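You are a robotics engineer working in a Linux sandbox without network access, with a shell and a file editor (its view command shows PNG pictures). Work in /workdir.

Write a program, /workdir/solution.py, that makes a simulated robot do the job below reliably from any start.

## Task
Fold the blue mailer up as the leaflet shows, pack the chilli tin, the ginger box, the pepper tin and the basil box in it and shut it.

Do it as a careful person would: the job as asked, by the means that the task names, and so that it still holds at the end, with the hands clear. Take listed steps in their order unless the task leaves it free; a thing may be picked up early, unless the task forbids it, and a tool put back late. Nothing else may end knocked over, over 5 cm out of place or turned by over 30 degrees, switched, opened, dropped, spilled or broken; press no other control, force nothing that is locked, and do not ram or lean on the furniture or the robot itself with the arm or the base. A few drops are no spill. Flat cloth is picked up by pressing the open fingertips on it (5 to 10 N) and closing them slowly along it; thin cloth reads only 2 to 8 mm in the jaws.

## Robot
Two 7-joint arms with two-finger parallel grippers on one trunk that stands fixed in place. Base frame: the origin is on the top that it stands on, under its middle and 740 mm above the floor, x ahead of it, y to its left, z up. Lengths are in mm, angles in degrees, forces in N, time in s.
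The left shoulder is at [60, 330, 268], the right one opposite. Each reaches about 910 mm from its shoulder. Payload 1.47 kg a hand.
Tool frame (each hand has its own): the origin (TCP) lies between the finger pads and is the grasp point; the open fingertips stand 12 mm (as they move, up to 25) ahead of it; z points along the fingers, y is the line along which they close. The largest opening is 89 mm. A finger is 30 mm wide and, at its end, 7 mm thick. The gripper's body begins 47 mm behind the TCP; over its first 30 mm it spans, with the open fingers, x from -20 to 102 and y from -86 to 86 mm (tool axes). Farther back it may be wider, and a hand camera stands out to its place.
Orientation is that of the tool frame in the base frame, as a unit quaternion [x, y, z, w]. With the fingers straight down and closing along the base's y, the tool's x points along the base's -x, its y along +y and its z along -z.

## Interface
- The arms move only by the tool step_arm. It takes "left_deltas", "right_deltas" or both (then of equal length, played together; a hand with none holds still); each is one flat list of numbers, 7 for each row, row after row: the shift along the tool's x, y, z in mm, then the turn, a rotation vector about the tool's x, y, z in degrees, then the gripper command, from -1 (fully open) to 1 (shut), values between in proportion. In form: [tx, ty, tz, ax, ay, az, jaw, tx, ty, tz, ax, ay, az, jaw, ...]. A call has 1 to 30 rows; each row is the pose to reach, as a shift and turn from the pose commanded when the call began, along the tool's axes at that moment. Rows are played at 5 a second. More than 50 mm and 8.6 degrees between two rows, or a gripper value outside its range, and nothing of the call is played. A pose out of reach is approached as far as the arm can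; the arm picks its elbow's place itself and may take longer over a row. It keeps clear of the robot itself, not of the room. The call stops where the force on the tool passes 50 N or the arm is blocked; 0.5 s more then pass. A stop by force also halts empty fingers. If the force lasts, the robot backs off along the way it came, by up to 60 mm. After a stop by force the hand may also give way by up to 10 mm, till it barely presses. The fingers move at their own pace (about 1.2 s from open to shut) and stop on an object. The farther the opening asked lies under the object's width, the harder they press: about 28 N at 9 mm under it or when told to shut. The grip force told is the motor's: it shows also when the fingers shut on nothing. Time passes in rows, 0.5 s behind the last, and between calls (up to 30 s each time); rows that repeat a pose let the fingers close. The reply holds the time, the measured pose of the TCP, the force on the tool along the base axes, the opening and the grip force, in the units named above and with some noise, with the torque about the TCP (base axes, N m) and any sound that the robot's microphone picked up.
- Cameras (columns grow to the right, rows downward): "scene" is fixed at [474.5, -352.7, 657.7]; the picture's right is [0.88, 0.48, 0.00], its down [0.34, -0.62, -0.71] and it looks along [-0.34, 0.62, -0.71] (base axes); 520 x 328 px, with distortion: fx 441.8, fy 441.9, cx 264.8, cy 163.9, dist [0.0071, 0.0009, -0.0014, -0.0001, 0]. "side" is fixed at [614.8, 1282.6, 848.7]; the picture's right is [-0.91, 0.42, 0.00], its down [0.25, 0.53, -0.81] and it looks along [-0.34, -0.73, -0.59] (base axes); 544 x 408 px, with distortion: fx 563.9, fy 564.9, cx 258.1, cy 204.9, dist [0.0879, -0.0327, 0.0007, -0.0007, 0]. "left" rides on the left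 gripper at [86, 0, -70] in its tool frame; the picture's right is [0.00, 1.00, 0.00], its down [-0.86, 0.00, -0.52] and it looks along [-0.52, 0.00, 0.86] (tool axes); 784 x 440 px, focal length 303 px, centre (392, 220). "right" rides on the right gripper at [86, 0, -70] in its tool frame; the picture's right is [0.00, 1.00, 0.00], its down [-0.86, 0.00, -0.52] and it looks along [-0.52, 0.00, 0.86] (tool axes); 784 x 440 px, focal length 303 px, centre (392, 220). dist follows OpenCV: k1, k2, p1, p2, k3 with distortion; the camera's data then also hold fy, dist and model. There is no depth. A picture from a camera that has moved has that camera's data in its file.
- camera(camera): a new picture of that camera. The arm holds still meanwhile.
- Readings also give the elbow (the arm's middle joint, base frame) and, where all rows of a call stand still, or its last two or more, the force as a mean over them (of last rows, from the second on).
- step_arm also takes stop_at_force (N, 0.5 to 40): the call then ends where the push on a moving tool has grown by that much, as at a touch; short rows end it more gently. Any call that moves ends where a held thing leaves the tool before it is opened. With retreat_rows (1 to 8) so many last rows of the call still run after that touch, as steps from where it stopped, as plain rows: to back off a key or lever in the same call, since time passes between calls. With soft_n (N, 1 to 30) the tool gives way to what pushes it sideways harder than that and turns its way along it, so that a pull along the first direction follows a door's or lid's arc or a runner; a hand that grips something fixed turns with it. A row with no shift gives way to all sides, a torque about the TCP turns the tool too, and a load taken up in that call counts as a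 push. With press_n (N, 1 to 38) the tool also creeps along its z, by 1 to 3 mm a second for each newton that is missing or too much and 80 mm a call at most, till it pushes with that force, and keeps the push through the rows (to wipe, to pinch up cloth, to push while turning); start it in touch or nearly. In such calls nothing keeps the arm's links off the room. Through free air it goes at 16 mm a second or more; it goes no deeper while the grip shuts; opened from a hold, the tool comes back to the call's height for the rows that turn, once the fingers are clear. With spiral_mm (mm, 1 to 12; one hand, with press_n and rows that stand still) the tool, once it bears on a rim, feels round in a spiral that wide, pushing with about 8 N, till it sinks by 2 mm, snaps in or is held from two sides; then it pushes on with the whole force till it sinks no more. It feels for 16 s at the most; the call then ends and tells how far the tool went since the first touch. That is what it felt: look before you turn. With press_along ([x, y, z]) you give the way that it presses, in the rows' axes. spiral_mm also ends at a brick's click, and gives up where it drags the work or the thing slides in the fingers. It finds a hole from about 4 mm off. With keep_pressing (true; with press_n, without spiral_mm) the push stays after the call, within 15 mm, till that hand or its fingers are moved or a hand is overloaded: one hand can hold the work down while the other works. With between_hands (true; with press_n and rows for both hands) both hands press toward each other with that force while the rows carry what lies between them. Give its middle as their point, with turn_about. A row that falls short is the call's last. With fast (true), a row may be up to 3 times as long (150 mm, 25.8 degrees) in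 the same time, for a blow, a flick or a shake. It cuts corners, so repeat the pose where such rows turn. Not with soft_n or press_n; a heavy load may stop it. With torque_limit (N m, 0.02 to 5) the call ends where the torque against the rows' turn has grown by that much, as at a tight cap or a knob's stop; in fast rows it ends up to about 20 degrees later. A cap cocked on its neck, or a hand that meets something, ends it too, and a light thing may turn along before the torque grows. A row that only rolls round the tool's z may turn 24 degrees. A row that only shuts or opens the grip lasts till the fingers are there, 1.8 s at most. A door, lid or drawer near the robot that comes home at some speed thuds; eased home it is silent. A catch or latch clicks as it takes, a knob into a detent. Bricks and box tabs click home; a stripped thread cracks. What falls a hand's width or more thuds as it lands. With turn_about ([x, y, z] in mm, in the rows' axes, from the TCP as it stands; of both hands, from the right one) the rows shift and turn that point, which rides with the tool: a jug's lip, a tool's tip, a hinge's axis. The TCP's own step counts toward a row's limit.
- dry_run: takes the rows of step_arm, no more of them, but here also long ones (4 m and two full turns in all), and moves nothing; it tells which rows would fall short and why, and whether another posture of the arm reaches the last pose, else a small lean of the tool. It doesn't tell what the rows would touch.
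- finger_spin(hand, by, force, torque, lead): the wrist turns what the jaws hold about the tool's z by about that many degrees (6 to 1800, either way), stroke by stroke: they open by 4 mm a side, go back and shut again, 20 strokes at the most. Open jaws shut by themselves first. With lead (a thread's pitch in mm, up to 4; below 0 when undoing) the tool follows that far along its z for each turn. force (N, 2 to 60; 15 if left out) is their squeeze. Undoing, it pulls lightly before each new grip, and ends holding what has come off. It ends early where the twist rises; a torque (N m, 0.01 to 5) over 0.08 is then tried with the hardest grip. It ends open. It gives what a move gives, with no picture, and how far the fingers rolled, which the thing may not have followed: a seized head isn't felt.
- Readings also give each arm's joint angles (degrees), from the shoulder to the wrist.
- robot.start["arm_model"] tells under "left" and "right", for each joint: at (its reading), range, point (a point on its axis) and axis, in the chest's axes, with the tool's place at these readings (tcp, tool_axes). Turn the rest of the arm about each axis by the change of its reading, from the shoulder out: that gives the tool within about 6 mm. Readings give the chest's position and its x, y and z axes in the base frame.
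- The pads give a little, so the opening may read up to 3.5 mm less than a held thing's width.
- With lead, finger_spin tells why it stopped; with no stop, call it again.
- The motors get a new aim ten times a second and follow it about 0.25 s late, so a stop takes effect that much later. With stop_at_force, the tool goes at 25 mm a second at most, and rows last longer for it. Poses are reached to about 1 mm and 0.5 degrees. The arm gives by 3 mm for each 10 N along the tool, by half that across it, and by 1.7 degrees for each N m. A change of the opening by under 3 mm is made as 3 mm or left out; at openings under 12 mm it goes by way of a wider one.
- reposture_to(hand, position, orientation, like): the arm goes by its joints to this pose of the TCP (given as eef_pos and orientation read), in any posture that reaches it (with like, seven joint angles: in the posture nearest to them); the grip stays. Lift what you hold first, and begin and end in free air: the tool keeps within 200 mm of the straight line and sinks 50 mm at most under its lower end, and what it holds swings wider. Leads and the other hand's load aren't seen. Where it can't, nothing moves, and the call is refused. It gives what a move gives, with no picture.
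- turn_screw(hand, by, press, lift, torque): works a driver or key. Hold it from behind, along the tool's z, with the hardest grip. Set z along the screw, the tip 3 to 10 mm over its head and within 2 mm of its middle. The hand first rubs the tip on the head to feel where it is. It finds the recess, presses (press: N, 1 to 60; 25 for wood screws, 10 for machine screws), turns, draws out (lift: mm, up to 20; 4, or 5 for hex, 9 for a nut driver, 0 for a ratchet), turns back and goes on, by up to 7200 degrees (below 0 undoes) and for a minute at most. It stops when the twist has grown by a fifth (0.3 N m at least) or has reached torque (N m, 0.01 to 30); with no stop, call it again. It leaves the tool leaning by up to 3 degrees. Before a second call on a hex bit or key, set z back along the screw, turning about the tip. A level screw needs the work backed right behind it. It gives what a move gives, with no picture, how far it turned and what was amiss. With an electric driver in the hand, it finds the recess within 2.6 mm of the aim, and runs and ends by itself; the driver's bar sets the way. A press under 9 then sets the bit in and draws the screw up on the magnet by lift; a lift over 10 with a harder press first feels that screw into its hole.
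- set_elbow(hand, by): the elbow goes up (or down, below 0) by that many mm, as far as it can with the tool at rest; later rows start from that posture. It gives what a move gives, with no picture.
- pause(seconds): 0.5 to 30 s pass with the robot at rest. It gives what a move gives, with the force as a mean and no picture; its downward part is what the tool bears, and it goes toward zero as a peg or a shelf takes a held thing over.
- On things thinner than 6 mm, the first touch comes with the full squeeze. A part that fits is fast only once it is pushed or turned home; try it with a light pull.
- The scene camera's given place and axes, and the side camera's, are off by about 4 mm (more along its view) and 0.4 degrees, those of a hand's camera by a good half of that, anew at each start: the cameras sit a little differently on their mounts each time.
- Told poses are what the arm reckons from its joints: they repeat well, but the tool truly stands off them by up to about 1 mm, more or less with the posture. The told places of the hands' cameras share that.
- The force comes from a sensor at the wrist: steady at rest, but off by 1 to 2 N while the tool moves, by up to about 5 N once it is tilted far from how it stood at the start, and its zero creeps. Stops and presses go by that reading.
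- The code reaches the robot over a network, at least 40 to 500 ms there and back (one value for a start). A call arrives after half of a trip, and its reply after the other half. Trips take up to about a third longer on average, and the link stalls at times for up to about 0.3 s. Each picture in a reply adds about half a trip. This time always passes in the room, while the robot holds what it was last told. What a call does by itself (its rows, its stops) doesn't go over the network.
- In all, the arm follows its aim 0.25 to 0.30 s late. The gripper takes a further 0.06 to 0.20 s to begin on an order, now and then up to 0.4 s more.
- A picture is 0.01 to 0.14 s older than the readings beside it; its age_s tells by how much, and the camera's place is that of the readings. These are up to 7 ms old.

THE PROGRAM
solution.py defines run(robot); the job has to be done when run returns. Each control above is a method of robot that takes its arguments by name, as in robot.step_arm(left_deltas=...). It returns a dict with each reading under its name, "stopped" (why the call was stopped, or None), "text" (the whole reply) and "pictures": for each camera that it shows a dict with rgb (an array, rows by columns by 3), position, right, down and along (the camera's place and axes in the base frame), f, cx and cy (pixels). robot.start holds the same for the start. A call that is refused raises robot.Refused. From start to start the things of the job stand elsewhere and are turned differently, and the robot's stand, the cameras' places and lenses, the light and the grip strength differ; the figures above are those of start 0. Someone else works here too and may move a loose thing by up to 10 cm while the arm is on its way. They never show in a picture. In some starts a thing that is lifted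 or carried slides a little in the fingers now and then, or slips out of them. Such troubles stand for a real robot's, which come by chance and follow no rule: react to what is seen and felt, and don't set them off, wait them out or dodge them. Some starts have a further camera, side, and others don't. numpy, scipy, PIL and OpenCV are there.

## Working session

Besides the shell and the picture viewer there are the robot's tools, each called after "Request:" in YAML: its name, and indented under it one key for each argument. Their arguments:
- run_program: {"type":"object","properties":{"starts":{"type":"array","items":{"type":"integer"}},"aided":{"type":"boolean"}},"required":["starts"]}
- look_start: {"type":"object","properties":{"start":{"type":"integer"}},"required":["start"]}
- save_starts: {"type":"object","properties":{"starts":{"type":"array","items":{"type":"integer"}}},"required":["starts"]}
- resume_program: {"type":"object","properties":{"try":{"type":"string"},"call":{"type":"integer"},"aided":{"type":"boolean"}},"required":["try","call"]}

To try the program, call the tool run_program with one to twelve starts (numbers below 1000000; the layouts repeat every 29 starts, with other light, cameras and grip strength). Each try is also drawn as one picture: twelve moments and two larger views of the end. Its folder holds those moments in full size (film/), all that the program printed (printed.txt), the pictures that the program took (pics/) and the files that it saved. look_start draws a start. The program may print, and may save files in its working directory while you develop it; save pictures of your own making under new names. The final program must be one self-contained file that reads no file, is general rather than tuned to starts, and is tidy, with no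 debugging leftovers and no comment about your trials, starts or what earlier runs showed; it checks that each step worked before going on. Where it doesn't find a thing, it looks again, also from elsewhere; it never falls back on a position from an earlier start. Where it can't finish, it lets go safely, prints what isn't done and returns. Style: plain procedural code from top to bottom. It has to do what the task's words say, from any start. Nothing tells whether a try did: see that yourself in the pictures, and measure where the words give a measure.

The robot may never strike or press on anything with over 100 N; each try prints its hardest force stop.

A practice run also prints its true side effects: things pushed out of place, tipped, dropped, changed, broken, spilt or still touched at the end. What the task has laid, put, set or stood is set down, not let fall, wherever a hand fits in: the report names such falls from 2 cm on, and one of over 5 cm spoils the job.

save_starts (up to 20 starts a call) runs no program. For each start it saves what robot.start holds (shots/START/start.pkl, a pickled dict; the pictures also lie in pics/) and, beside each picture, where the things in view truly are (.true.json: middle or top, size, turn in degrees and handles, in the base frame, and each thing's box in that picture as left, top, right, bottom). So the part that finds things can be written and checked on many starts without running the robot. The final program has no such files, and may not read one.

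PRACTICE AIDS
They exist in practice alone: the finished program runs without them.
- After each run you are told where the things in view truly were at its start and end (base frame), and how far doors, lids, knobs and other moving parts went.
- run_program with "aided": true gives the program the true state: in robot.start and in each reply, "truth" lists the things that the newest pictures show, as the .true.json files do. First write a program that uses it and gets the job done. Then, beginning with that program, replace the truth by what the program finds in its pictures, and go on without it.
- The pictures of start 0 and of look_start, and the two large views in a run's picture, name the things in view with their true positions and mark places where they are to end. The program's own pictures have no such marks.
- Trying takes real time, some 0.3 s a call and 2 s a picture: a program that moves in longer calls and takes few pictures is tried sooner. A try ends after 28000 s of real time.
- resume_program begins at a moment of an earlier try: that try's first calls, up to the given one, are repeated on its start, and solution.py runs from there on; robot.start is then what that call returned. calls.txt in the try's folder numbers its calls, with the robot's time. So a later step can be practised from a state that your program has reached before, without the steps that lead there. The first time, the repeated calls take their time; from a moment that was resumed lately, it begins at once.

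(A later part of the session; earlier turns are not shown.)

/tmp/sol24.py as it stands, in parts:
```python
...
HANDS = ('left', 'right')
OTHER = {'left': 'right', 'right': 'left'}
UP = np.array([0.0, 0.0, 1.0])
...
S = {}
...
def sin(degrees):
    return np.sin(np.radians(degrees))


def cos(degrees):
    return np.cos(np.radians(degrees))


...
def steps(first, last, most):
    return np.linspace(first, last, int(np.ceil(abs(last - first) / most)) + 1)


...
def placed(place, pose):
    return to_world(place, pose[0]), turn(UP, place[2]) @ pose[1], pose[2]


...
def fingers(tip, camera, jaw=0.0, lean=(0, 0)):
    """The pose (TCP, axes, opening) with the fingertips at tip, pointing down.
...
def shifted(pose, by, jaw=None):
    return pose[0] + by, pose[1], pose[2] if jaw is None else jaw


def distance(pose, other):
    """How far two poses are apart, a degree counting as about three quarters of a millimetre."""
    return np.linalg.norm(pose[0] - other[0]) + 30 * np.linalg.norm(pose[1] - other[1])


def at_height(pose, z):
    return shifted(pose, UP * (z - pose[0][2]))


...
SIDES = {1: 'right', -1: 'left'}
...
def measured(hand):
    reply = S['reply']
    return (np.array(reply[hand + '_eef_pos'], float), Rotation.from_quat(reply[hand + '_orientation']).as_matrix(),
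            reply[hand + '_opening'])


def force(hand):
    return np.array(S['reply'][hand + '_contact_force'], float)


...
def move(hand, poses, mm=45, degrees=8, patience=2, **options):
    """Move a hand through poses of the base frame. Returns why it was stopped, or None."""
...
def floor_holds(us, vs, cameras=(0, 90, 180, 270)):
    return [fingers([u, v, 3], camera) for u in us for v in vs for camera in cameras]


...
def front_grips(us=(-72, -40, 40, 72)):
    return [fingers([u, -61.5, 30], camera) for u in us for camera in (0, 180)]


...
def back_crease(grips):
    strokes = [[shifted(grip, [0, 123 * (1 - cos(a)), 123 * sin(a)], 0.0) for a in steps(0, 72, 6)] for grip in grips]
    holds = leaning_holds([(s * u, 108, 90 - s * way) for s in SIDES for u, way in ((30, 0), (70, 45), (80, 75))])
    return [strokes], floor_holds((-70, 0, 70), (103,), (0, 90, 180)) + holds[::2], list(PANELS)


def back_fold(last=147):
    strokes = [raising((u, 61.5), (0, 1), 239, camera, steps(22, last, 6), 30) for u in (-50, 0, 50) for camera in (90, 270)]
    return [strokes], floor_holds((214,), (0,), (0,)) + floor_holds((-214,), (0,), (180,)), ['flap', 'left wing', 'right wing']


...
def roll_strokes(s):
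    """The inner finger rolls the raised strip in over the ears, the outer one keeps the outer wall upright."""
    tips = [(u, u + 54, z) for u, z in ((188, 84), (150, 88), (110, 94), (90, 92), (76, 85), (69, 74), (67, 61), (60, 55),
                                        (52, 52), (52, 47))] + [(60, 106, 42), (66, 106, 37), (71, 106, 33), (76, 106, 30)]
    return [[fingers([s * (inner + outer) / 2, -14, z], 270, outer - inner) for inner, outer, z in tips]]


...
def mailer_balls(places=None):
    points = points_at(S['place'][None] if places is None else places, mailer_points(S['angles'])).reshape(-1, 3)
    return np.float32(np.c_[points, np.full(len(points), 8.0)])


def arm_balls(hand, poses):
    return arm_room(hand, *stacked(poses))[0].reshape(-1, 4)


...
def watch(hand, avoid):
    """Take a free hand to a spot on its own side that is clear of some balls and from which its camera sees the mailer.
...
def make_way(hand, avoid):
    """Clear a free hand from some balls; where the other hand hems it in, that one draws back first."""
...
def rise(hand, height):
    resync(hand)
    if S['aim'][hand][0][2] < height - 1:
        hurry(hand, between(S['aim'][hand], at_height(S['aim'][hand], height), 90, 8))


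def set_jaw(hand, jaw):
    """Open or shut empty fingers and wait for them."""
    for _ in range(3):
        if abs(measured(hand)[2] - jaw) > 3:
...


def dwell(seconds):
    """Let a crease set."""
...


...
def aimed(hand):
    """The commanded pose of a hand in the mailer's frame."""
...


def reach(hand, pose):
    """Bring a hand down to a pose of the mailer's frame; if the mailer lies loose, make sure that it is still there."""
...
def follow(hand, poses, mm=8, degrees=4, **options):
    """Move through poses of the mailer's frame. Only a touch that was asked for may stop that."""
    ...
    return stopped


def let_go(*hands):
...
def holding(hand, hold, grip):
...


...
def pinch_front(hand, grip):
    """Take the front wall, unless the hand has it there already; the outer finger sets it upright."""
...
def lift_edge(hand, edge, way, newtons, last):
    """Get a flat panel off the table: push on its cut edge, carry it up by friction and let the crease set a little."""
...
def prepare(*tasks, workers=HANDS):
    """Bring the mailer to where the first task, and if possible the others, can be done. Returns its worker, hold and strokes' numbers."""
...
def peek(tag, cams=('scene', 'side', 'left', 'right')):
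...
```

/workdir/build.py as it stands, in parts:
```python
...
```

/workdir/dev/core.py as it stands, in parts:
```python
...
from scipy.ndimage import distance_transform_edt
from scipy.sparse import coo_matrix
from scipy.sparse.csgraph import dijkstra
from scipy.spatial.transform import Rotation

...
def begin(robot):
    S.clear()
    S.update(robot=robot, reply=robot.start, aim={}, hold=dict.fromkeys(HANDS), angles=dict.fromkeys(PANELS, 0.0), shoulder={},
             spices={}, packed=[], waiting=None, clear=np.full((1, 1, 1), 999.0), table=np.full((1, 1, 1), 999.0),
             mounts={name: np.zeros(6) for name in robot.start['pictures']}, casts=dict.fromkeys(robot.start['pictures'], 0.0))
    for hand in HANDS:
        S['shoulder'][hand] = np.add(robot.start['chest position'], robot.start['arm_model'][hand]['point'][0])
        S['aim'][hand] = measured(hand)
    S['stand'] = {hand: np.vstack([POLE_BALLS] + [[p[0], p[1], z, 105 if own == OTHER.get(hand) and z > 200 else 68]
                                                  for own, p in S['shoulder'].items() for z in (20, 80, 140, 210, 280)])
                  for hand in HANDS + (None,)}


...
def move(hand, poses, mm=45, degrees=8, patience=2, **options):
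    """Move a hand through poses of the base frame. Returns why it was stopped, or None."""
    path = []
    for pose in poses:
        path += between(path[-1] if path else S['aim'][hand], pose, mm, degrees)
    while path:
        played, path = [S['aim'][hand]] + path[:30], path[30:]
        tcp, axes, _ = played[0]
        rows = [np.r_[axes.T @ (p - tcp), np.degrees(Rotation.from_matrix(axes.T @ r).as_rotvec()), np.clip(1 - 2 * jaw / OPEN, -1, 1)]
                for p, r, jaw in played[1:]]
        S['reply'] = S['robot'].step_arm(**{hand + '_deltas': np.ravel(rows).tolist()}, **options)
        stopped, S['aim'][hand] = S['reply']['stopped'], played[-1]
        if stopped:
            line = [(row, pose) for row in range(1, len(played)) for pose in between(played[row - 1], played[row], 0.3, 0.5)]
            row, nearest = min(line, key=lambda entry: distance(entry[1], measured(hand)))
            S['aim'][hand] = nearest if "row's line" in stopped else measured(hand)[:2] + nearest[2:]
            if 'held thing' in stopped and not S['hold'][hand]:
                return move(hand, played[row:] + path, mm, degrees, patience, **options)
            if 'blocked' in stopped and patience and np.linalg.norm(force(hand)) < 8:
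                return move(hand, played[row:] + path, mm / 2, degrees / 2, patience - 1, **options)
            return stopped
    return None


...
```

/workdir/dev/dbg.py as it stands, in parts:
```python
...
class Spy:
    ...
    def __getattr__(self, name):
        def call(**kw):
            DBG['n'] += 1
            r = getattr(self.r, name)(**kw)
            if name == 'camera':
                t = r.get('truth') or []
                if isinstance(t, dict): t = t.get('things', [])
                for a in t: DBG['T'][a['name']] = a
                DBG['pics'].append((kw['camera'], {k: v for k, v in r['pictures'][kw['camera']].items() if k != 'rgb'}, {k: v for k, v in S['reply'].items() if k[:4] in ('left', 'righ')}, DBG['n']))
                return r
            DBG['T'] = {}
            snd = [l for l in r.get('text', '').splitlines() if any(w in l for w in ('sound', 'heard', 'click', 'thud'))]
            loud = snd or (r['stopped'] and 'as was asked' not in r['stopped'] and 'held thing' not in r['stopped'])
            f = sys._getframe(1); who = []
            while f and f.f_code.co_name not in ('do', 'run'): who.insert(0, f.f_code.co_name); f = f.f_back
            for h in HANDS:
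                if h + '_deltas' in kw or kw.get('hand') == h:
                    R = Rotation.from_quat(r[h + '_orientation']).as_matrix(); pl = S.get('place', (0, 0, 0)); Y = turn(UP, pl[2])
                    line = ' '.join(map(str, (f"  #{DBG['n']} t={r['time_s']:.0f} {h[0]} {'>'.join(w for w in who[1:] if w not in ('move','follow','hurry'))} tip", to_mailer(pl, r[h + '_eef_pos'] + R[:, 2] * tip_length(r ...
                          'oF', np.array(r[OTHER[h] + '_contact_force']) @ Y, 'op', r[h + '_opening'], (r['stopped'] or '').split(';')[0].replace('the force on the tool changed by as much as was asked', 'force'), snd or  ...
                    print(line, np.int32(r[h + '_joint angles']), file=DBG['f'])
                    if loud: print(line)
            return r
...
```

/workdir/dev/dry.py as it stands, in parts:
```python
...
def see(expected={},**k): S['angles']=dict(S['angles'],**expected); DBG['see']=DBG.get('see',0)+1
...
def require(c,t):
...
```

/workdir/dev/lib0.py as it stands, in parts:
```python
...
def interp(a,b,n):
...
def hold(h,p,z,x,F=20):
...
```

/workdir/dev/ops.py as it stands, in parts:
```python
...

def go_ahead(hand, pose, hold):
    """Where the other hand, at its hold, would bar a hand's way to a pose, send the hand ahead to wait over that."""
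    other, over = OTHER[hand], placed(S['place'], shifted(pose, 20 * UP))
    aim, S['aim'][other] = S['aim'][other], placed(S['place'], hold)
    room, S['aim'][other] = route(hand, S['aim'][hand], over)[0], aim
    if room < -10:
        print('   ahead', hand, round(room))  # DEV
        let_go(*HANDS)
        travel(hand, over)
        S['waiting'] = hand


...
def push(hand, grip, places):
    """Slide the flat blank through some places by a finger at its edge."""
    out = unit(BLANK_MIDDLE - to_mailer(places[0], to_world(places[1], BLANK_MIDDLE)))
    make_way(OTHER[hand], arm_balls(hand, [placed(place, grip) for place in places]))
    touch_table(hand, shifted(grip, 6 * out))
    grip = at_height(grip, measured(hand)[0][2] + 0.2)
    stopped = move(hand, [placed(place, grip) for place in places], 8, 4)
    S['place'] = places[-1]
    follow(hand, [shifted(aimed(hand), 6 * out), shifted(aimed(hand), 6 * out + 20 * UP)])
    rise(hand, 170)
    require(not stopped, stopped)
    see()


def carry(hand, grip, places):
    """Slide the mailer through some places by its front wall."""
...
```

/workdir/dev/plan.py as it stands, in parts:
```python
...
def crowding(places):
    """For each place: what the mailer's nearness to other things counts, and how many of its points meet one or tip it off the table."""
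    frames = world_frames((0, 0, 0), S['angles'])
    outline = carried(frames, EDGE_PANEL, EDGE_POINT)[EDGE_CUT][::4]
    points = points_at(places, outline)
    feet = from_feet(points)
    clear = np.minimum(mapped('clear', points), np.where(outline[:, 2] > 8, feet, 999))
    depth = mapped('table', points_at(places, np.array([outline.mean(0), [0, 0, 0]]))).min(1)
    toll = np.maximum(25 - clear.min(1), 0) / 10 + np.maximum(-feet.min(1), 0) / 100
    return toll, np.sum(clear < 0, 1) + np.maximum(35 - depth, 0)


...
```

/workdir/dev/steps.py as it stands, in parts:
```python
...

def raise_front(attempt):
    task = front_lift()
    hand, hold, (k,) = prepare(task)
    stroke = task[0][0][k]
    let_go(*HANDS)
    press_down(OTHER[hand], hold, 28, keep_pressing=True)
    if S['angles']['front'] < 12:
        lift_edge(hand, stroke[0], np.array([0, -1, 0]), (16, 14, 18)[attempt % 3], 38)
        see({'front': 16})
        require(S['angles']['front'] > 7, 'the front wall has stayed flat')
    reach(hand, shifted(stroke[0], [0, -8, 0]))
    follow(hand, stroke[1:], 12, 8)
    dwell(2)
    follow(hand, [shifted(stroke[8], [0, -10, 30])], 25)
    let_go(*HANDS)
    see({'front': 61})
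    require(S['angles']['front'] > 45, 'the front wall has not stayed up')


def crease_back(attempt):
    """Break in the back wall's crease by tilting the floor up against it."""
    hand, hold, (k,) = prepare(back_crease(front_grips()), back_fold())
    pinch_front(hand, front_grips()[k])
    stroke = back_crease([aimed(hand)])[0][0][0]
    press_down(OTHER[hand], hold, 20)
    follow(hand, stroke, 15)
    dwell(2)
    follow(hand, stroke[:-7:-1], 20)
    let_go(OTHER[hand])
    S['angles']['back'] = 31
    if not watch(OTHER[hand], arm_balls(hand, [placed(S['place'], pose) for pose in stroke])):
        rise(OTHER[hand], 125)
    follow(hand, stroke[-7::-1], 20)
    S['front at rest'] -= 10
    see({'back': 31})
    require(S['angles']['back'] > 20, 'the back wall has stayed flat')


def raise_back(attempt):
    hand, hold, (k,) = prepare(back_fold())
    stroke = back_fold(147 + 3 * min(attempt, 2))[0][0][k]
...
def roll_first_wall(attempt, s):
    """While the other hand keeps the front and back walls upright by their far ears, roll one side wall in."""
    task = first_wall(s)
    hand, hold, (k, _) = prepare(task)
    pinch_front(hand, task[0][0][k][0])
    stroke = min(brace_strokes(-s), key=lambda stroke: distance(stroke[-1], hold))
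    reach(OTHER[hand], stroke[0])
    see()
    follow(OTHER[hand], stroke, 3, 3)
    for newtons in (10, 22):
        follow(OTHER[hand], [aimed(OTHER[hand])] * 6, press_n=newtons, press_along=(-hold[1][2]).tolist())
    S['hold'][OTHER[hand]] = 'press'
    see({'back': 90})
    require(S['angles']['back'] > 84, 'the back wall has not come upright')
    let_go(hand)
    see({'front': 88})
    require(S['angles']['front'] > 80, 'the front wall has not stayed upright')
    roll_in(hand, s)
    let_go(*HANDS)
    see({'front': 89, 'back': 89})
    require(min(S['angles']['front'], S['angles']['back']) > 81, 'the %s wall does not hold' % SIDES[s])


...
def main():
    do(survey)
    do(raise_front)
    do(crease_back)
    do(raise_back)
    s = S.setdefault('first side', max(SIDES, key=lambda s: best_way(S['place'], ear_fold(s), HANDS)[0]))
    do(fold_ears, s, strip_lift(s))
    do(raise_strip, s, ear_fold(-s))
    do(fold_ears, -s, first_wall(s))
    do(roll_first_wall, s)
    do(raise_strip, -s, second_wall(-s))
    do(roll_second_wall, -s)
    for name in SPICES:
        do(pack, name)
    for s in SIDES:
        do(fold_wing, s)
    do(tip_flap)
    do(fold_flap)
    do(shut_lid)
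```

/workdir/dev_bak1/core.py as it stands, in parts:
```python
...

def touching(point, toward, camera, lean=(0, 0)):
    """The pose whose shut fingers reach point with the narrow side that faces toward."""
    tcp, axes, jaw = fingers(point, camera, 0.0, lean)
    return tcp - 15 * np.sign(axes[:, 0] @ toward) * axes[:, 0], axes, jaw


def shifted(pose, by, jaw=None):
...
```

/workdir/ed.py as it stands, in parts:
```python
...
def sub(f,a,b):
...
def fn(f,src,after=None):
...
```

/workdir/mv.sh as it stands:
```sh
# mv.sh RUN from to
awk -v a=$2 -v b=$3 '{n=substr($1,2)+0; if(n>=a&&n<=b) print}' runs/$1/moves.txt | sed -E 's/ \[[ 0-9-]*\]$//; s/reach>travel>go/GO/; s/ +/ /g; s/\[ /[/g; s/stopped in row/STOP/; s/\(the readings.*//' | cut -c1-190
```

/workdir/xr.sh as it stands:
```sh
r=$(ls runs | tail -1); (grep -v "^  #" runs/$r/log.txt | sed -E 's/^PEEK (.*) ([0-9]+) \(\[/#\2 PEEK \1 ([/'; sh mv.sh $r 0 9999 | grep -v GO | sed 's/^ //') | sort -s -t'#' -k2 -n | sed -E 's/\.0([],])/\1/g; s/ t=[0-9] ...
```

```bash
cd /workdir && sh xr.sh
```

```text
end 344 531.3 1
#301 l tip [-83.6 -13.4 44.3] F [-2.6 -0.2 4. ] oF [0.2 -0.5 13.9] op 46.5 
#302 PEEK a ([293, -69, 2], -44, 0) lbe=90 lfe=90 li=34 lo=90 lt=84 rbe=78 rfe=82
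#303 l tip [-84.2 -14.2 38. ] F [-0.4 0. 0.4] oF [-0.1 -2. 5.3] op 44.8 STOP 3 (left hand): the held thing left the tool 
#304 l tip [-84.1 -14.2 38.1] F [-0.4 0.2 0.2] oF [0. -2.2 5.1] op 44.8 
#305 PEEK (62, 106, 38) ([293, -69, 2], -44, 0) lbe=90 lfe=90 li=32 lo=90 lt=92 rbe=78 rfe=82
#306 l tip [-84.9 -13.8 31.7] F [0.7 0.1 1.2] oF [-0.3 -2.1 2.8] op 41.2 STOP 3 (left hand): the held thing left the tool 
#307 l tip [-86.7 -14. 29.8] F [-1.2 0.1 1.1] oF [-0.2 -1.6 3.5] op 40.0 
#308 PEEK (66, 106, 30) ([294, -68, 2], -43, 0) lbe=90 lfe=90 li=38 lo=90 lt=98 rbe=77 rfe=81
#309 l tip [-87.1 -14.2 23.8] F [-0.4 0.3 0.5] oF [-0. -0.8 1.4] op 34.7 STOP 3 (left hand): the held thing left the tool 
#310 l tip [-87.3 -14.3 23.4] F [0.1 0.4 2.7] oF [-0. -1. 1.2] op 34.4 
#311 PEEK (70, 106, 22) ([296, -69, 2], -43, 0) lbe=90 lfe=90 li=48 lo=90 lt=99 rbe=78 rfe=82
#312 l tip [-89.6 -13.9 16.5] F [1.3 -0. 1.8] oF [0.4 -1. 2.3] op 30.8 
#313 PEEK (74, 106, 16) ([296, -69, 2], -43, 0) lbe=90 lfe=90 li=56 lo=90 lt=99 rbe=78 rfe=81
#314 l tip [-92.9 -13.8 15.3] F [1.3 1.2 0.3] oF [-0.1 -1.2 3.2] op 26.9 
#315 PEEK (80, 106, 15) ([295, -68, 2], -43, 0) lbe=90 lfe=90 li=61 lo=90 lt=99 rbe=76 rfe=80
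#316 l tip [-94.9 -14.3 15.7] F [2.2 1.6 0.5] oF [-0.3 -1.5 3.3] op 24.1 
#317 PEEK (86, 106, 15) ([295, -67, 2], -43, 0) lbe=90 lfe=89 li=70 lo=89 lt=93 rbe=76 rfe=80
#318 l tip [-98.5 -13.5 15.6] F [1.3 1.5 2.7] oF [-0.7 -1.9 4.5] op 20.4 
#319 PEEK (92, 106, 15) ([294, -66, 2], -43, 0) lbe=90 lfe=89 li=85 lo=89 lt=82 rbe=74 rfe=80
#320 l tip [-99.1 -14. 15.4] F [2.2 2.1 2.2] oF [-0.6 -2. 4.2] op 19.3 
#321 PEEK (96, 105, 15) ([294, -66, 2], -43, 0) lbe=90 lfe=89 li=89 lo=89 lt=80 rbe=73 rfe=79
#322 l tip [-101.8 -14. 16. ] F [-4.8 1.8 7.4] oF [-0. -1.4 4.8] op 13.2 
#323 PEEK full ([294, -66, 2], -43, 0) lbe=90 lfe=90 li=107 lo=90 lt=69 rbe=73 rfe=79
#324 l tip [-101.4 -13.7 14.5] F [-2.3 0.3 0.1] oF [1. -0.7 3.9] op 9.5 
#325 PEEK light ([296, -67, 2], -43, 0) lbe=90 lfe=90 li=106 lo=90 lt=74 rbe=74 rfe=80
#326 l tip [-100.6 -14.6 5.8] F [-1.2 0.1 3. ] oF [0.5 -0.6 4.1] op 10.1 ['heard: click, click']
#327 PEEK down ([297, -67, 2], -43, 0) lbe=90 lfe=90 li=100 lo=90 lt=80 rbe=75 rfe=80
#328 l tip [-99.6 -14.7 8. ] F [0.1 0.1 -0.1] oF [0.3 -0.4 3.4] op 39.5 
#329 PEEK open ([297, -67, 2], -43, 0) lbe=90 lfe=90 li=99 lo=90 lt=80 rbe=75 rfe=80
#330 l tip [-100.5 -14.1 82. ] F [0.1 -0. -0.4] oF [0.5 -0.5 3.8] op 39.5 
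#331 l set_jaw tip [-100.4 -14.1 81.7] F [0.1 0.1 -0.3] oF [0.3 -0.1 3.8] op 0.0 
#332 l tip [-99.7 -10.3 66.3] F [0.1 0.1 0. ] oF [0.5 -0.2 3.6] op 0.0 
#333 PEEK rim66 ([296, -67, 2], -43, 0) lbe=90 lfe=90 li=99 lo=90 lt=80 rbe=75 rfe=80
#334 l tip [-98.9 -10.9 65.6] F [-0.3 0.4 3.6] oF [0.3 -0.9 3.8] op 0.0 
#335 PEEK rim63 ([296, -67, 2], -43, 0) lbe=90 lfe=90 li=99 lo=90 lt=80 rbe=75 rfe=80
#336 l tip [-98.1 -10.9 65.3] F [-1.7 1.4 9.6] oF [0.2 -0.5 3.4] op 0.0 
#337 PEEK rim60 ([296, -67, 2], -43, 0) lbe=90 lfe=90 li=99 lo=90 lt=80 rbe=75 rfe=80
#338 l rise tip [-100.3 -10.4 119.5] F [0.3 0.3 -0.5] oF [0.2 -0.4 4.1] op 0.0 
#339 r let_go tip [104.2 9.3 66.9] F [0.2 -0.6 -0.4] oF [0.3 0.4 -0.3] op 19.9 
#344 PEEK free ([297, -63, 2], -44, 0) lfe=90 li=99 lo=90 lt=81 rbe=72 rfe=77
  #326 t=518 l  
```

```bash
cd /workdir && cat > dev/x1.py <<'E'
def main():
    hand, s = 'left', -1
    S['aim'][hand] = placed(S['place'], roll_strokes(s)[0][3])
    follow('right', [aimed('right')] * 3, press_n=12, keep_pressing=True)
    P = lambda i, o, z, lean=0: fingers([s * (i + o) / 2, -14, z], 270, o - i, (s * lean, 0))
    follow(hand, [P(*w) for w in ((80,130,85),(78,126,75),(78,121,65),(76,118,57),(70,109,50),(68,106,43),(69,106,36),(71,106,28))], 5); peek('a', [hand])
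    for w in ((80,106,26),(86,106,26),(92,106,26),(96,96,26),(96,96,26)):
        follow(hand, [P(*w)] * 2, 4); peek(str(w), [hand]); print(S['reply']['left_grip_force'])
    for lean in (4, 8, 12, 6, 0):
        u = 106 - measured(hand)[2] / 2
        follow(hand, [P(u, u, 26, lean)] * 2, 4); peek(f'lean{lean}', [hand])
    for w in ((96,105,26),(94,106,26),(90,110,26),(80,120,26)):
        follow(hand, [P(*w)] * 2, 4); peek(str(w), [hand])
    follow(hand, [P(80,120,82)], 25)
    set_jaw(hand, 0.0)
    for z in (66, 63, 60):
        follow(hand, [fingers([s * 100, -10, z], 270)], 3); peek(f'rim{z}', [hand])
    rise(hand, 150)
    let_go(*HANDS); dwell(2); peek('free')
E
python build.py help from=042_start24:299 exp=dev/x1.py
```

```text
resume at roll_first_wall 7
```

Request:
resume_program:
  try: "042_start24"
  call: 303
  aided: true

```text
start 24: the program ran to its end; ended at 532 s after 48 calls; force stops 0; side effects: parcel right back ear is still touched; picture: runs/047_start24/film.png
truly, at the start (base frame, mm): blue mailer middle [230.0, -156.0, 2.0], turned 80.0 degrees; chilli tin middle [353.0, 206.0, 15.0], turned 91.0 degrees; blue mailer inside top [226.0, -155.0, 3.0], turned 80.0 degrees; ginger box middle [273.0, 205.0, 15.0], turned 91.0 degrees; pepper tin middle [193.0, 204.0, 15.0], turned 91.0 degrees; basil box middle [113.0, 202.0, 15.0], turned 91.0 degrees; blue mailer right front ear middle [344.0, -47.0, 2.0], turned to -0.0 degrees (shut 90.0, open 0.0); blue mailer front wall middle [322.0, -173.0, 2.0], turned to 0.0 degrees (shut 90.0, open 0.0); blue mailer right outer wall middle [255.0, -23.0, 2.0], turned to 0.0 degrees (shut 90.0, open 0.0); blue mailer right wall top middle [261.0, 11.0, 2.0],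 turned to 0.0 degrees (shut 90.0, open 0.0); blue mailer right inner wall middle [267.0, 45.0, 2.0], turned to 0.0 degrees (shut 90.0, open 0.0); blue mailer right back ear middle [163.0, -14.0, 2.0], turned to 0.0 degrees (shut 90.0, open 0.0); white parts tray middle [233.0, 204.0, 6.0], turned 91.0 degrees; blue mailer left front ear middle [297.0, -298.0, 2.0], turned to -0.0 degrees (shut 90.0, open 0.0); blue mailer back wall middle [139.0, -139.0, 2.0], turned to -0.0 degrees (shut 90.0, open 0.0); blue mailer left outer wall middle [206.0, -289.0, 2.0], turned to 0.0 degrees (shut 90.0, open 0.0)
truly, at the end (base frame, mm): blue mailer middle [294.0, -68.0, 2.0], turned -43.0 degrees; chilli tin middle [353.0, 206.0, 15.0], turned 91.0 degrees; blue mailer inside top [297.0, -65.0, 3.0], turned -43.0 degrees; ginger box middle [273.0, 205.0, 15.0], turned 91.0 degrees; pepper tin middle [193.0, 204.0, 15.0], turned 91.0 degrees; basil box middle [113.0, 202.0, 15.0], turned 91.0 degrees; blue mailer right back ear middle [399.0, -110.0, 37.0], turned to 78.0 degrees (shut 90.0, open 0.0); blue mailer right front ear middle [332.0, -178.0, 42.0], turned to 82.6 degrees (shut 90.0, open 0.0); blue mailer left inner wall middle [211.0, 9.0, 68.0], turned to 55.0 degrees (shut 90.0, open 0.0); blue mailer right outer wall middle [392.0, -160.0, 2.0], turned to 0.5 degrees (shut 90.0, open 0.0); blue mailer right lid wing middle [439.0, -82.0, 122.0], turned to -1.4 degrees (shut 90.0, open 0.0); blue mailer left lid wing middle [270.0, 75.0, 123.0], turned to 0.1 degrees (shut 90.0, open 0.0); blue mailer left wall top middle [190.0, 30.0, 53.0], turned to 53.8 degrees (shut 90.0, open 0.0); blue mailer right wall top middle [418.0, -184.0, 2.0], turned to -0.2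 degrees (shut 90.0, open 0.0); blue mailer left front ear middle [184.0, -38.0, 42.0], turned to 87.9 degrees (shut 90.0, open 0.0); blue mailer left back ear middle [247.0, 32.0, 37.0], turned to 84.1 degrees (shut 90.0, open 0.0)
truly, parts that move: blue mailer right front ear turns from 90 (shut) to 0 (open) degrees: -0 at the start, -0 to 82.7 on the way, 82.6 at the end; blue mailer front wall turns from 90 (shut) to 0 (open) degrees: 0 at the start, 0 to 0 on the way, 0 at the end; blue mailer right outer wall turns from 90 (shut) to 0 (open) degrees: 0 at the start, 0 to 1.1 on the way, 0.5 at the end; blue mailer right wall top turns from 90 (shut) to 0 (open) degrees: 0 at the start, -0.2 to 0 on the way, -0.2 at the end; blue mailer right inner wall turns from 90 (shut) to 0 (open) degrees: 0 at the start, 0 to 0.2 on the way, 0.2 at the end; blue mailer right back ear turns from 90 (shut) to 0 (open) degrees: 0 at the start, 0 to 78.5 on the way, 78 at the end; blue mailer left front ear turns from 90 (shut) to 0 (open) degrees: -0 at the start, -0 to 89.9 on the way, 87.9 at the end; blue mailer back wall turns from 90 (shut) to 0 (open) degrees: -0 at the start, -0 to -0 on the way, -0 at the end
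```

```bash
cd /workdir && sh xr.sh
```

```text
0.3
7.5
20.2
19.5
20.0
end 347 531.0 1
#301 r tip [103.7 8.3 40.3] F [0.6 -0.4 12.2] oF [-0.6 0.2 0.2] op 21.6 
#302 l tip [-88.5 -14.1 29. ] F [0.8 -0.3 0.5] oF [0.2 -0.8 12.6] op 36.7 STOP 19 (left hand): the held thing left the tool 
#303 l tip [-89.2 -13.9 28.7] F [-3.6 0.6 3.4] oF [0.1 -0.6 12.4] op 34.7 
#304 PEEK a ([293, -69, 2], -44, 0) lbe=90 lfe=90 li=44 lo=90 lt=98 rbe=78 rfe=82
#305 l tip [-92.2 -14.4 27.5] F [1.1 -0.1 1.7] oF [0.1 -0.7 12.6] op 29.7 
#306 PEEK (80, 106, 26) ([293, -69, 2], -44, 0) lbe=90 lfe=90 li=54 lo=90 lt=99 rbe=78 rfe=82
#307 l tip [-95.9 -14.3 26. ] F [-0.1 -0.1 0. ] oF [0.5 -0.6 12.4] op 22.4 
#308 PEEK (86, 106, 26) ([293, -69, 2], -44, 0) lbe=90 lfe=90 li=62 lo=90 lt=98 rbe=78 rfe=82
#309 l tip [-97. -14.1 26.7] F [3.8 0.5 -0.3] oF [0.6 -0.6 12.3] op 20.7 
#310 PEEK (92, 106, 26) ([293, -69, 2], -44, 0) lbe=90 lfe=90 li=67 lo=89 lt=95 rbe=78 rfe=82
#311 l tip [-97. -14.2 26.2] F [-3.5 0.9 5.1] oF [-0.2 -0.6 12.6] op 20.7 
#312 PEEK (96, 96, 26) ([293, -69, 2], -44, 0) lbe=90 lfe=90 li=67 lo=89 lt=95 rbe=78 rfe=82
#313 l tip [-96.9 -14.3 26.2] F [-3.6 0.7 5.2] oF [0.4 -0.4 12.3] op 20.7 
#314 PEEK (96, 96, 26) ([293, -69, 2], -44, 0) lbe=90 lfe=90 li=67 lo=89 lt=95 rbe=78 rfe=82
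#315 l tip [-97.7 -14.2 26.6] F [-6.3 -0.3 7.3] oF [0.3 -0.6 12.9] op 18.8 
#316 PEEK lean4 ([293, -69, 2], -44, 0) lbe=90 lfe=90 li=78 lo=89 lt=87 rbe=78 rfe=82
#317 l tip [-98.3 -14. 27.1] F [-6.6 1. 8.2] oF [0.5 -0.5 12.8] op 16.5 
#318 PEEK lean8 ([293, -69, 2], -44, 0) lbe=90 lfe=90 li=91 lo=89 lt=78 rbe=78 rfe=82
#319 l tip [-98.5 -14. 27.1] F [-2.1 2.5 8.1] oF [0.5 -0.7 12.3] op 15.7 
#320 PEEK lean12 ([293, -69, 2], -44, 0) lbe=90 lfe=90 li=96 lo=89 lt=75 rbe=78 rfe=82
#321 l tip [-99.1 -14.2 26.7] F [-2.7 -0.6 4.9] oF [0.6 -0.6 12.8] op 15.1 
#322 PEEK lean6 ([293, -69, 2], -44, 0) lbe=90 lfe=90 li=96 lo=89 lt=75 rbe=78 rfe=82
#323 l tip [-99.2 -14.1 26.1] F [-3.4 -1. 3.7] oF [0.3 -0.6 12.4] op 15.1 
#324 PEEK lean0 ([293, -69, 2], -44, 0) lbe=90 lfe=90 li=96 lo=89 lt=75 rbe=78 rfe=82
#325 l tip [-99.8 -14.1 26.1] F [2. -0.5 2.1] oF [0.8 -0.6 12.3] op 14.0 
#326 PEEK (96, 105, 26) ([293, -69, 2], -44, 0) lbe=90 lfe=90 li=100 lo=89 lt=73 rbe=78 rfe=82
#327 l tip [-99.9 -14. 26.2] F [1.7 -0.3 0.6] oF [0.3 -0.9 12.5] op 14.0 
#328 PEEK (94, 106, 26) ([293, -69, 2], -44, 0) lbe=90 lfe=90 li=100 lo=89 lt=73 rbe=78 rfe=82
#329 l tip [-99.5 -14. 25.9] F [1.6 0.5 -0.4] oF [0.3 -0.2 12.2] op 19.9 
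#330 PEEK (90, 110, 26) ([293, -69, 2], -44, 0) lbe=90 lfe=90 li=94 lo=89 lt=74 rbe=78 rfe=82
#331 l tip [-100.3 -14.2 26.1] F [1.1 -0.2 0.7] oF [0.5 -0.2 12.1] op 40.0 
#332 PEEK (80, 120, 26) ([293, -69, 2], -44, 0) lbe=89 lfe=90 li=80 lo=88 lt=74 rbe=78 rfe=82
#333 l tip [-100.6 -13.9 81.8] F [0.1 0.1 -0.2] oF [0.3 -0.5 10.5] op 40.0 
#334 l set_jaw tip [-100.5 -14. 81.6] F [0.2 0.2 -0.1] oF [-0. -0.4 11.9] op 0.0 
#335 l tip [-100.7 -10.3 65.9] F [-0.4 0.2 0.4] oF [-0.7 -0.4 12.4] op 0.0 
#336 PEEK rim66 ([293, -68, 2], -44, 0) lbe=87 lfe=88 li=60 lo=50 lt=59 rbe=78 rfe=83
#337 l tip [-100. -10.4 64.8] F [-2.4 -1.1 4.2] oF [-1.1 -0.3 12.1] op 0.0 
#338 PEEK rim63 ([293, -68, 2], -44, 0) lbe=88 lfe=88 li=60 lo=50 lt=59 rbe=78 rfe=83
#339 l tip [-99.8 -10.5 64.5] F [-4.8 2.2 11.3] oF [-1. -0.4 12.3] op 0.0 
#340 PEEK rim60 ([293, -68, 2], -44, 0) lbe=89 lfe=89 li=60 lo=50 lt=59 rbe=78 rfe=83
#341 l rise tip [-101.2 -9.7 119.7] F [0.4 -0. -0.4] oF [0.4 -0.4 11.8] op 0.0 
#342 r let_go tip [101.9 3.2 56. ] F [0.1 -0.9 1.7] oF [0.2 0.1 -0.3] op 19.9 
#347 PEEK free ([294, -68, 2], -43, 0) lbe=84 lfe=88 li=55 lt=54 rbe=78 rfe=83
```

```bash
cd /workdir && rm -rf dev_bak3 && cp -r dev dev_bak3 && python - <<'E'
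from ed import *
fn('core','''
def touching(point, toward, camera, lean=(0, 0)):
    """The pose whose shut fingers reach point with the side that faces toward."""
    tcp, axes, jaw = fingers(point, camera, 0.0, lean)
    return tcp - axes @ (np.round(toward @ axes) * [15, 7, 0]), axes, jaw
''')
sub('core',"""        stopped, S['aim'][hand] = S['reply']['stopped'], played[-1]
""","""        stopped, S['aim'][hand] = S['reply']['stopped'], played[-1]
        S['clicks'] += S['reply']['text'].count('click')
""")
sub('core',"waiting=None, clear","waiting=None, clicks=0, clear")
sub('core',"""from scipy.sparse import coo_matrix
from scipy.sparse.csgraph import dijkstra
""","")
fn('strokes','''
def raising(crease, way, length, camera, angles, below=18, leans=0):
    """Poses in which the fingers' narrow side carries the free edge of a panel round its crease; the hand may lean outward."""
    way, poses = np.array([way[0], way[1], 0.0]), []
    for angle, radius, lean in np.broadcast(angles, length, leans):
        along, out, finger = (way * cos(a) + UP * sin(a) for a in (angle, angle - 90, max(angle, 90 - lean)))
        point = np.array([crease[0], crease[1], 1.5]) + 1.5 * out + radius * along - below * finger
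        poses.append(touching([point[0], point[1], max(point[2], 1)], -way, camera, lean * way[:2]))
    return poses


def front_lift(last=146):
    angles = np.r_[0, steps(18, last, 6)]
    strokes = [raising((u, -61.5), (0, -1), np.interp(angles, [0, 18, 66, 120], [62.5, 58.5, 62.5, 69]), camera, angles,
                       leans=np.interp(angles, [30, 130], [0, 26])) for u in (-28, 28) for camera in (90, 270)]
    holds = floor_holds((-45, 0, 45), (44,), (0, 180)) + floor_holds((-45, 0, 45), (40,), (90,))
    return [strokes], holds, ['front', 'left front ear', 'right front ear']


def roll_strokes(s):
    """The inner finger strokes the raised strip down over the ears, the outer one keeps the outer wall upright."""
    tips = [(188, 242, 84), (150, 204, 88), (110, 164, 94), (90, 144, 92), (80, 130, 85), (78, 126, 75), (78, 121, 65), (76, 118, 57),
            (70, 109, 50), (68, 106, 43), (69, 106, 34), (71, 106, 24), (74, 106, 12), (80, 106, 11), (86, 106, 11)]
    return [[fingers([s * (inner + outer) / 2, -14, z], 270, outer - inner) for inner, outer, z in tips]]
''')
fn('ops','''
def bear_down(hand, newtons):
    """Press straight down, and keep pressing while the other hand works."""
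    follow(hand, [aimed(hand)] * 5, press_n=newtons, press_along=(-aimed(hand)[1][2]).tolist(), keep_pressing=True)
    S['hold'][hand] = 'press'


def press_down(hand, pose, newtons):
    """Pin the card to the table with the fingertips."""
    reach(hand, shifted(pose, 25 * UP))
    follow(hand, [shifted(pose, z * UP) for z in np.r_[14, steps(4, -newtons / 5, 4)]], 12)
    bear_down(hand, newtons)
    require(force(hand)[2] > newtons / 2 and distance(measured(hand), placed(S['place'], pose)) < 12, 'the card is not pinned down')


def carry(hand, grip, places):
    """Slide the mailer through some places by its front wall."""
    if not holding(hand, 'front', grip):
        let_go(*HANDS)
    make_way(OTHER[hand], np.vstack([arm_balls(hand, [placed(place, grip) for place in places]), mailer_balls(places)[::5]]))
    pinch_front(hand, grip)
    poses = [placed(place, at_height(aimed(hand), grip[0][2])) for place in places[1:]]
    stopped = move(hand, poses + [poses[-1], shifted(poses[-1], -1.5 * UP)], 25, 6)
    S['place'] = places[-1]
    require(not stopped, stopped)
    see()
''','go_ahead')
sub('plan','np.maximum(35 - depth, 0)','np.maximum(50 - depth, 0)')
fn('steps','''
def raise_front(attempt):
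    """Fold the front wall so far over that it springs back to nearly upright."""
    task = front_lift()
    hand, hold, (k,) = prepare(task, back_crease(front_grips()) if S['angles']['back'] < 12 else back_fold())
    stroke = task[0][0][k]
    let_go(*HANDS)
    press_down(OTHER[hand], hold, 28)
    if S['angles']['front'] < 12:
        lift_edge(hand, stroke[0], np.array([0, -1, 0]), (16, 14, 18)[attempt % 3], 38)
        see({'front': 18})
        require(S['angles']['front'] > 7, 'the front wall has stayed flat')
    first = int(max(S['angles']['front'] - 30, 0) // 6)
    reach(hand, shifted(stroke[first], [0, -8, 0]))
    follow(hand, stroke[first + 1:], 10, 8)
    dwell(2)
    follow(hand, stroke[:7:-2] + [shifted(stroke[7], [0, -8, 35])], 25, 8)
    let_go(*HANDS)
    see({'front': 79})
    require(S['angles']['front'] > 62, 'the front wall has not stayed up')


def roll_in(hand, s):
    """Roll a side wall in over the ears, squeeze it flat and stroke its tabs into their slots."""
    (stroke,) = roll_strokes(s)
    reach(hand, stroke[0])
    follow(hand, stroke[:4], 20)
    S['clicks'] = 0
    follow(hand, stroke[4:], 6)
    S['angles'].update({SIDES[s] + part: 55 for part in (' outer', ' top', ' inner')})
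    # The tabs scrape over the floor; where they stick, rocking the grip outward eases them on.
    for lean in (0, 10, 10, 12, 12, 12):
        if measured(hand)[2] > 11.5:
            middle = [s * max(105.5 - measured(hand)[2] / 2, 98), -14, 11]
            follow(hand, [fingers(middle, 270, 0.0, (s * angle, 0)) for angle in (lean, lean, 0, 0)])
    flat = 7 < measured(hand)[2] <= 11.5
    follow(hand, [fingers([s * 100.5, -14, z], 270, 8.0) for z in (11, 11, 11, 3, 3)], 2.5)
    peek('slid', [hand])  # DEV
    follow(hand, [fingers([s * 100, -14, 6], 270, jaw) for jaw in (14, 14, 40, 40)])
    follow(hand, [fingers([s * 100, -14, 95], 270, 40)], 25)
    require(flat, 'the %s wall has not rolled in' % SIDES[s])
    if S['clicks'] < 2:
        set_jaw(hand, 0.0)
        follow(hand, [fingers([s * 100, -10, z], 270) for z in (74, 56)], 4, stop_at_force=22)
        set_jaw(hand, 30.0)
    rise(hand, 170)
    require(S['clicks'], 'the tabs of the %s wall have not clicked home' % SIDES[s])
    S['angles'].update({SIDES[s] + part: 90 for part in (' outer', ' top', ' inner', ' back ear', ' front ear')}, front=89, back=89)
    S['front at rest'] = 89
''')
sub('steps',"""    for newtons in (10, 22):
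        follow(OTHER[hand], [aimed(OTHER[hand])] * 6, press_n=newtons, press_along=(-hold[1][2]).tolist())
    S['hold'][OTHER[hand]] = 'press'
""","""    for newtons in (10, 16):
        bear_down(OTHER[hand], newtons)
""")
sub('steps',"""    do(crease_back)
""","""    do(crease_back)
    do(raise_front)
""")
sub('steps',"S['front at rest'] -= 10","S['front at rest'] -= 16")
sub('steps',"""        rise(hand, 170)


def do""","""        rise(hand, 170)
    for hand in HANDS if 'place' in S else ():
        watch(hand, mailer_balls())


def do""")
sub('dbg',"'op', r[h + '_opening'],","'op', r[h + '_opening'], r[h + '_grip_force'] > 2 and 'g%.0f' % r[h + '_grip_force'] or '',")
E
export OMP_NUM_THREADS=1 OPENBLAS_NUM_THREADS=1; cat dev/mock.py dev/dry.py dq.sh
```

```text
"""A kinematic stand-in for the robot, to catch plain bugs before a real try."""
import sys,time; sys.path.insert(0,'.')
import tr,numpy as np,runpy
from scipy.spatial.transform import Rotation as Ro
class Mock:
    class Refused(Exception): pass
    def __init__(s,n): s.start=tr.start(n); s.r=dict(s.start); s.T=tr.truth(n)
    def out(s,dt): s.r['time_s']+=dt+0.25; return dict(s.r,stopped=None,truth=list(s.T.values()))
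    def step_arm(s,**k):
        for h in('left','right'):
            if h+'_deltas' in k:
                A=np.reshape(k[h+'_deltas'],(-1,7)); a=A[-1]; R=Ro.from_quat(s.r[h+'_orientation']); f=3 if k.get('fast') else 1
                assert len(A)<=30 and np.linalg.norm(np.diff(np.vstack([np.zeros(3),A[:,:3]]),axis=0),axis=1).max()<=50*f
                s.r[h+'_eef_pos']=(s.r[h+'_eef_pos']+R.apply(a[:3])).tolist(); s.r[h+'_orientation']=(R*Ro.from_rotvec(np.radians(a[3:6]))).as_quat().tolist(); s.r[h+'_opening']=round((1-a[6])*44.4,1)
        return s.out(len(A)*.2+.5)
    def reposture_to(s,hand,position,orientation,like): s.r[hand+'_eef_pos']=position; s.r[hand+'_orientation']=orientation; s.r[hand+'_joint angles']=np.round(like).tolist(); return s.out(2)
    def pause(s,seconds): return s.out(seconds)
    def camera(s,camera): return s.out(0)
if __name__=='__main__':
    g={}; exec(open('solution.py').read(),g); S=g['S']
    see=g['see']
    def see2(tag='',cams=()):
        if 'place' not in S: see(tag)
        print('##',tag,round(S['reply']['time_s']),round(time.process_time(),1))
    def need(n,lo,hi=999): S['angles'][n]=lo+12
    g['see']=see2; g['need']=need; lk=g['look']; g['look']=lambda tag='',cams=('scene',): lk(tag,cams) if 'place' not in S else None
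    if len(sys.argv)>2: g['S']['x']=1; b=g['begin']; g['begin']=lambda r:(b(r),lk(),S.update(place=np.array(eval(sys.argv[2]),float)))
    g['begin'](g['Spy'](Mock(int(sys.argv[1])))); g['main']()
"""The whole job on a kinematic stand-in, with a saved map."""
exec(open('dev/chk.py').read())
from mock import Mock
def fake_survey(attempt):
    for h in HANDS: rise(h,335); swing(h,lookouts(h,0)[-1])
fake_survey.__name__='survey'; survey=fake_survey
def see(expected={},**k): S['angles']=dict(S['angles'],**expected); DBG['see']=DBG.get('see',0)+1
def pictures(names): return []
def require(c,t):
    if not c and any(w in str(t) for w in ('room','way','reach')): raise Failed(t)
def find_spice(v,name,spots,top): t=T[name]; return np.array([*t['centre'][:2],t['yaw'],26]),1
def audit_spice(*a): pass
plain_go=go
def go(hand,pose):
    r=route(hand,S['aim'][hand],pose)[0] if distance(S['aim'][hand],pose)>22 else 0
    if r<-12:
        f=f'/tmp/bad_{s}_{DBG["n"]}'; print('   BADROUTE',f,round(r)); pickle.dump((dict(small(),**{k:S[k] for k in ('heights','table','reply')}),hand,pose),open(f+'.pkl','wb'))
        cv2.imwrite(f+'.png',np.hstack([plan_view([S['place']],dict(S['aim'],**{hand:p})) for p in (S['aim'][hand],pose)]))
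    plain_go(hand,pose)
for s in sys.argv[1:]:
    if '_' in s:
        D=pickle.load(open(f'runs/{s}/dbg.pkl','rb')); s=int(s.split('start')[1])%29; st=dict(D['map'],place=D['notes'][1][3]['place'])
    else: s=int(s); st={k:v for k,v in pickle.load(open(f'maps/{s}.pkl','rb')).items() if k in('place','table','heights')}
    print('########',s); T=tr.truth(s); DBG['f']=open('/tmp/moves.txt','w'); DBG['see']=DBG['n']=0; DBG['k']=-1
    begin(Spy(Mock(s))); restore(st); S['spices']={n:find_spice(0,n,0,0)[0] for n in SPICES}
    try: main()
    except Failed as e: print('FAILED',e)
    print('end',DBG['n'],DBG['see'],round(S['reply']['time_s']))
cat "$@" | grep -E "^####|BADROUTE|ahead|hemmed|FAILED|^end|^[a-z ]+:|Trace|Error|File|plan -|plan [0-9] " | cut -c1-150
```

```bash
cd /workdir && export OMP_NUM_THREADS=1 OPENBLAS_NUM_THREADS=1; python - <<'E'
from ed import *
sub('steps',"prepare(back_crease(front_grips()), back_fold())","prepare(back_crease(front_grips()), front_lift(), back_fold())")
E
(python dev/dry.py 0 21 26 24 147 > /tmp/d1.txt 2>&1 &) ; python dev/dry.py 15 20 27 28 11 > /tmp/d2.txt 2>&1; sh dq.sh /tmp/d1.txt /tmp/d2.txt; grep -A4 "raise_front" /tmp/d1.txt | grep "plan\|way" | cut -c1-120
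```

```text
######## 0
   ahead right -28
end 358 60 697
######## 21
   ahead right -32
end 388 62 733
######## 26
end 345 53 672
######## 24
   ahead right -13
   BADROUTE /tmp/bad_24_76 -15
   ahead right -28
end 323 53 638
######## 147
   BADROUTE /tmp/bad_147_36 -42
crease back: the left arm has no clear way
   BADROUTE /tmp/bad_147_89 -14
end 345 57 661
######## 15
   plan 9 right (array([ 72. , -61.5,  55. ]), 0) [1]
   hemmed right
   ahead right -28
end 389 68 759
######## 20
   ahead right -28
end 382 64 728
######## 27
end 325 57 626
######## 28
   BADROUTE /tmp/bad_28_42 -29
end 407 68 811
######## 11
   BADROUTE /tmp/bad_11_20 -14
   BADROUTE /tmp/bad_11_41 -29
   plan 4 left (array([-71.8, 105.8,  31. ]), 165) [7]
   plan 8 right (array([ 72. , -61.5,  55. ]), 0) [0 0]
   ahead right -13
end 419 79 815
   plan 17 left (array([45., 44., 28.]), 0) [1]
   plan 15 left (array([214.,   0.,  28.]), 0) [0]
   plan 21 left (array([ 0., 44., 28.]), 0) [1]
   way 6993 6199 47 38 15 [248.5  90.3 249.7] 55
   plan 22 left (array([ 71.8, 105.8,  31. ]), 15) [5]
   plan 18 right (array([-45.,  44.,  28.]), 0) [3]
   plan 23 right (array([-214.,    0.,   28.]), 180) [4]
   plan 29 right (array([-45.,  44.,  28.]), 0) [3]
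   plan 23 right (array([-45.,  44.,  28.]), 0) [3]
   plan 15 left (array([214.,   0.,  28.]), 0) [4]
   plan 38 right (array([45., 44., 28.]), 180) [1]
   way 5483 4416 49 36 13 [290.6 -56.8 199.6] 131
   plan 22 left (array([30. , 99.5, 31. ]), 90) [1]
   plan 13 left (array([45., 44., 28.]), 180) [1]
   plan 16 right (array([214.,   0.,  28.]), 0) [1]
   plan 39 left (array([-45.,  44.,  28.]), 180) [3]
   way 11809 11021 26 23 7 [316.3  96.2 176.8] 161
   plan 20 right (array([ 71.8, 105.8,  31. ]), 15) [1]
   plan 37 left (array([45., 44., 28.]), 0) [1]
   plan 16 left (array([214.,   0.,  28.]), 0) [0]
```

```bash
cd /workdir && python build.py help
```

```text
(no output)
```

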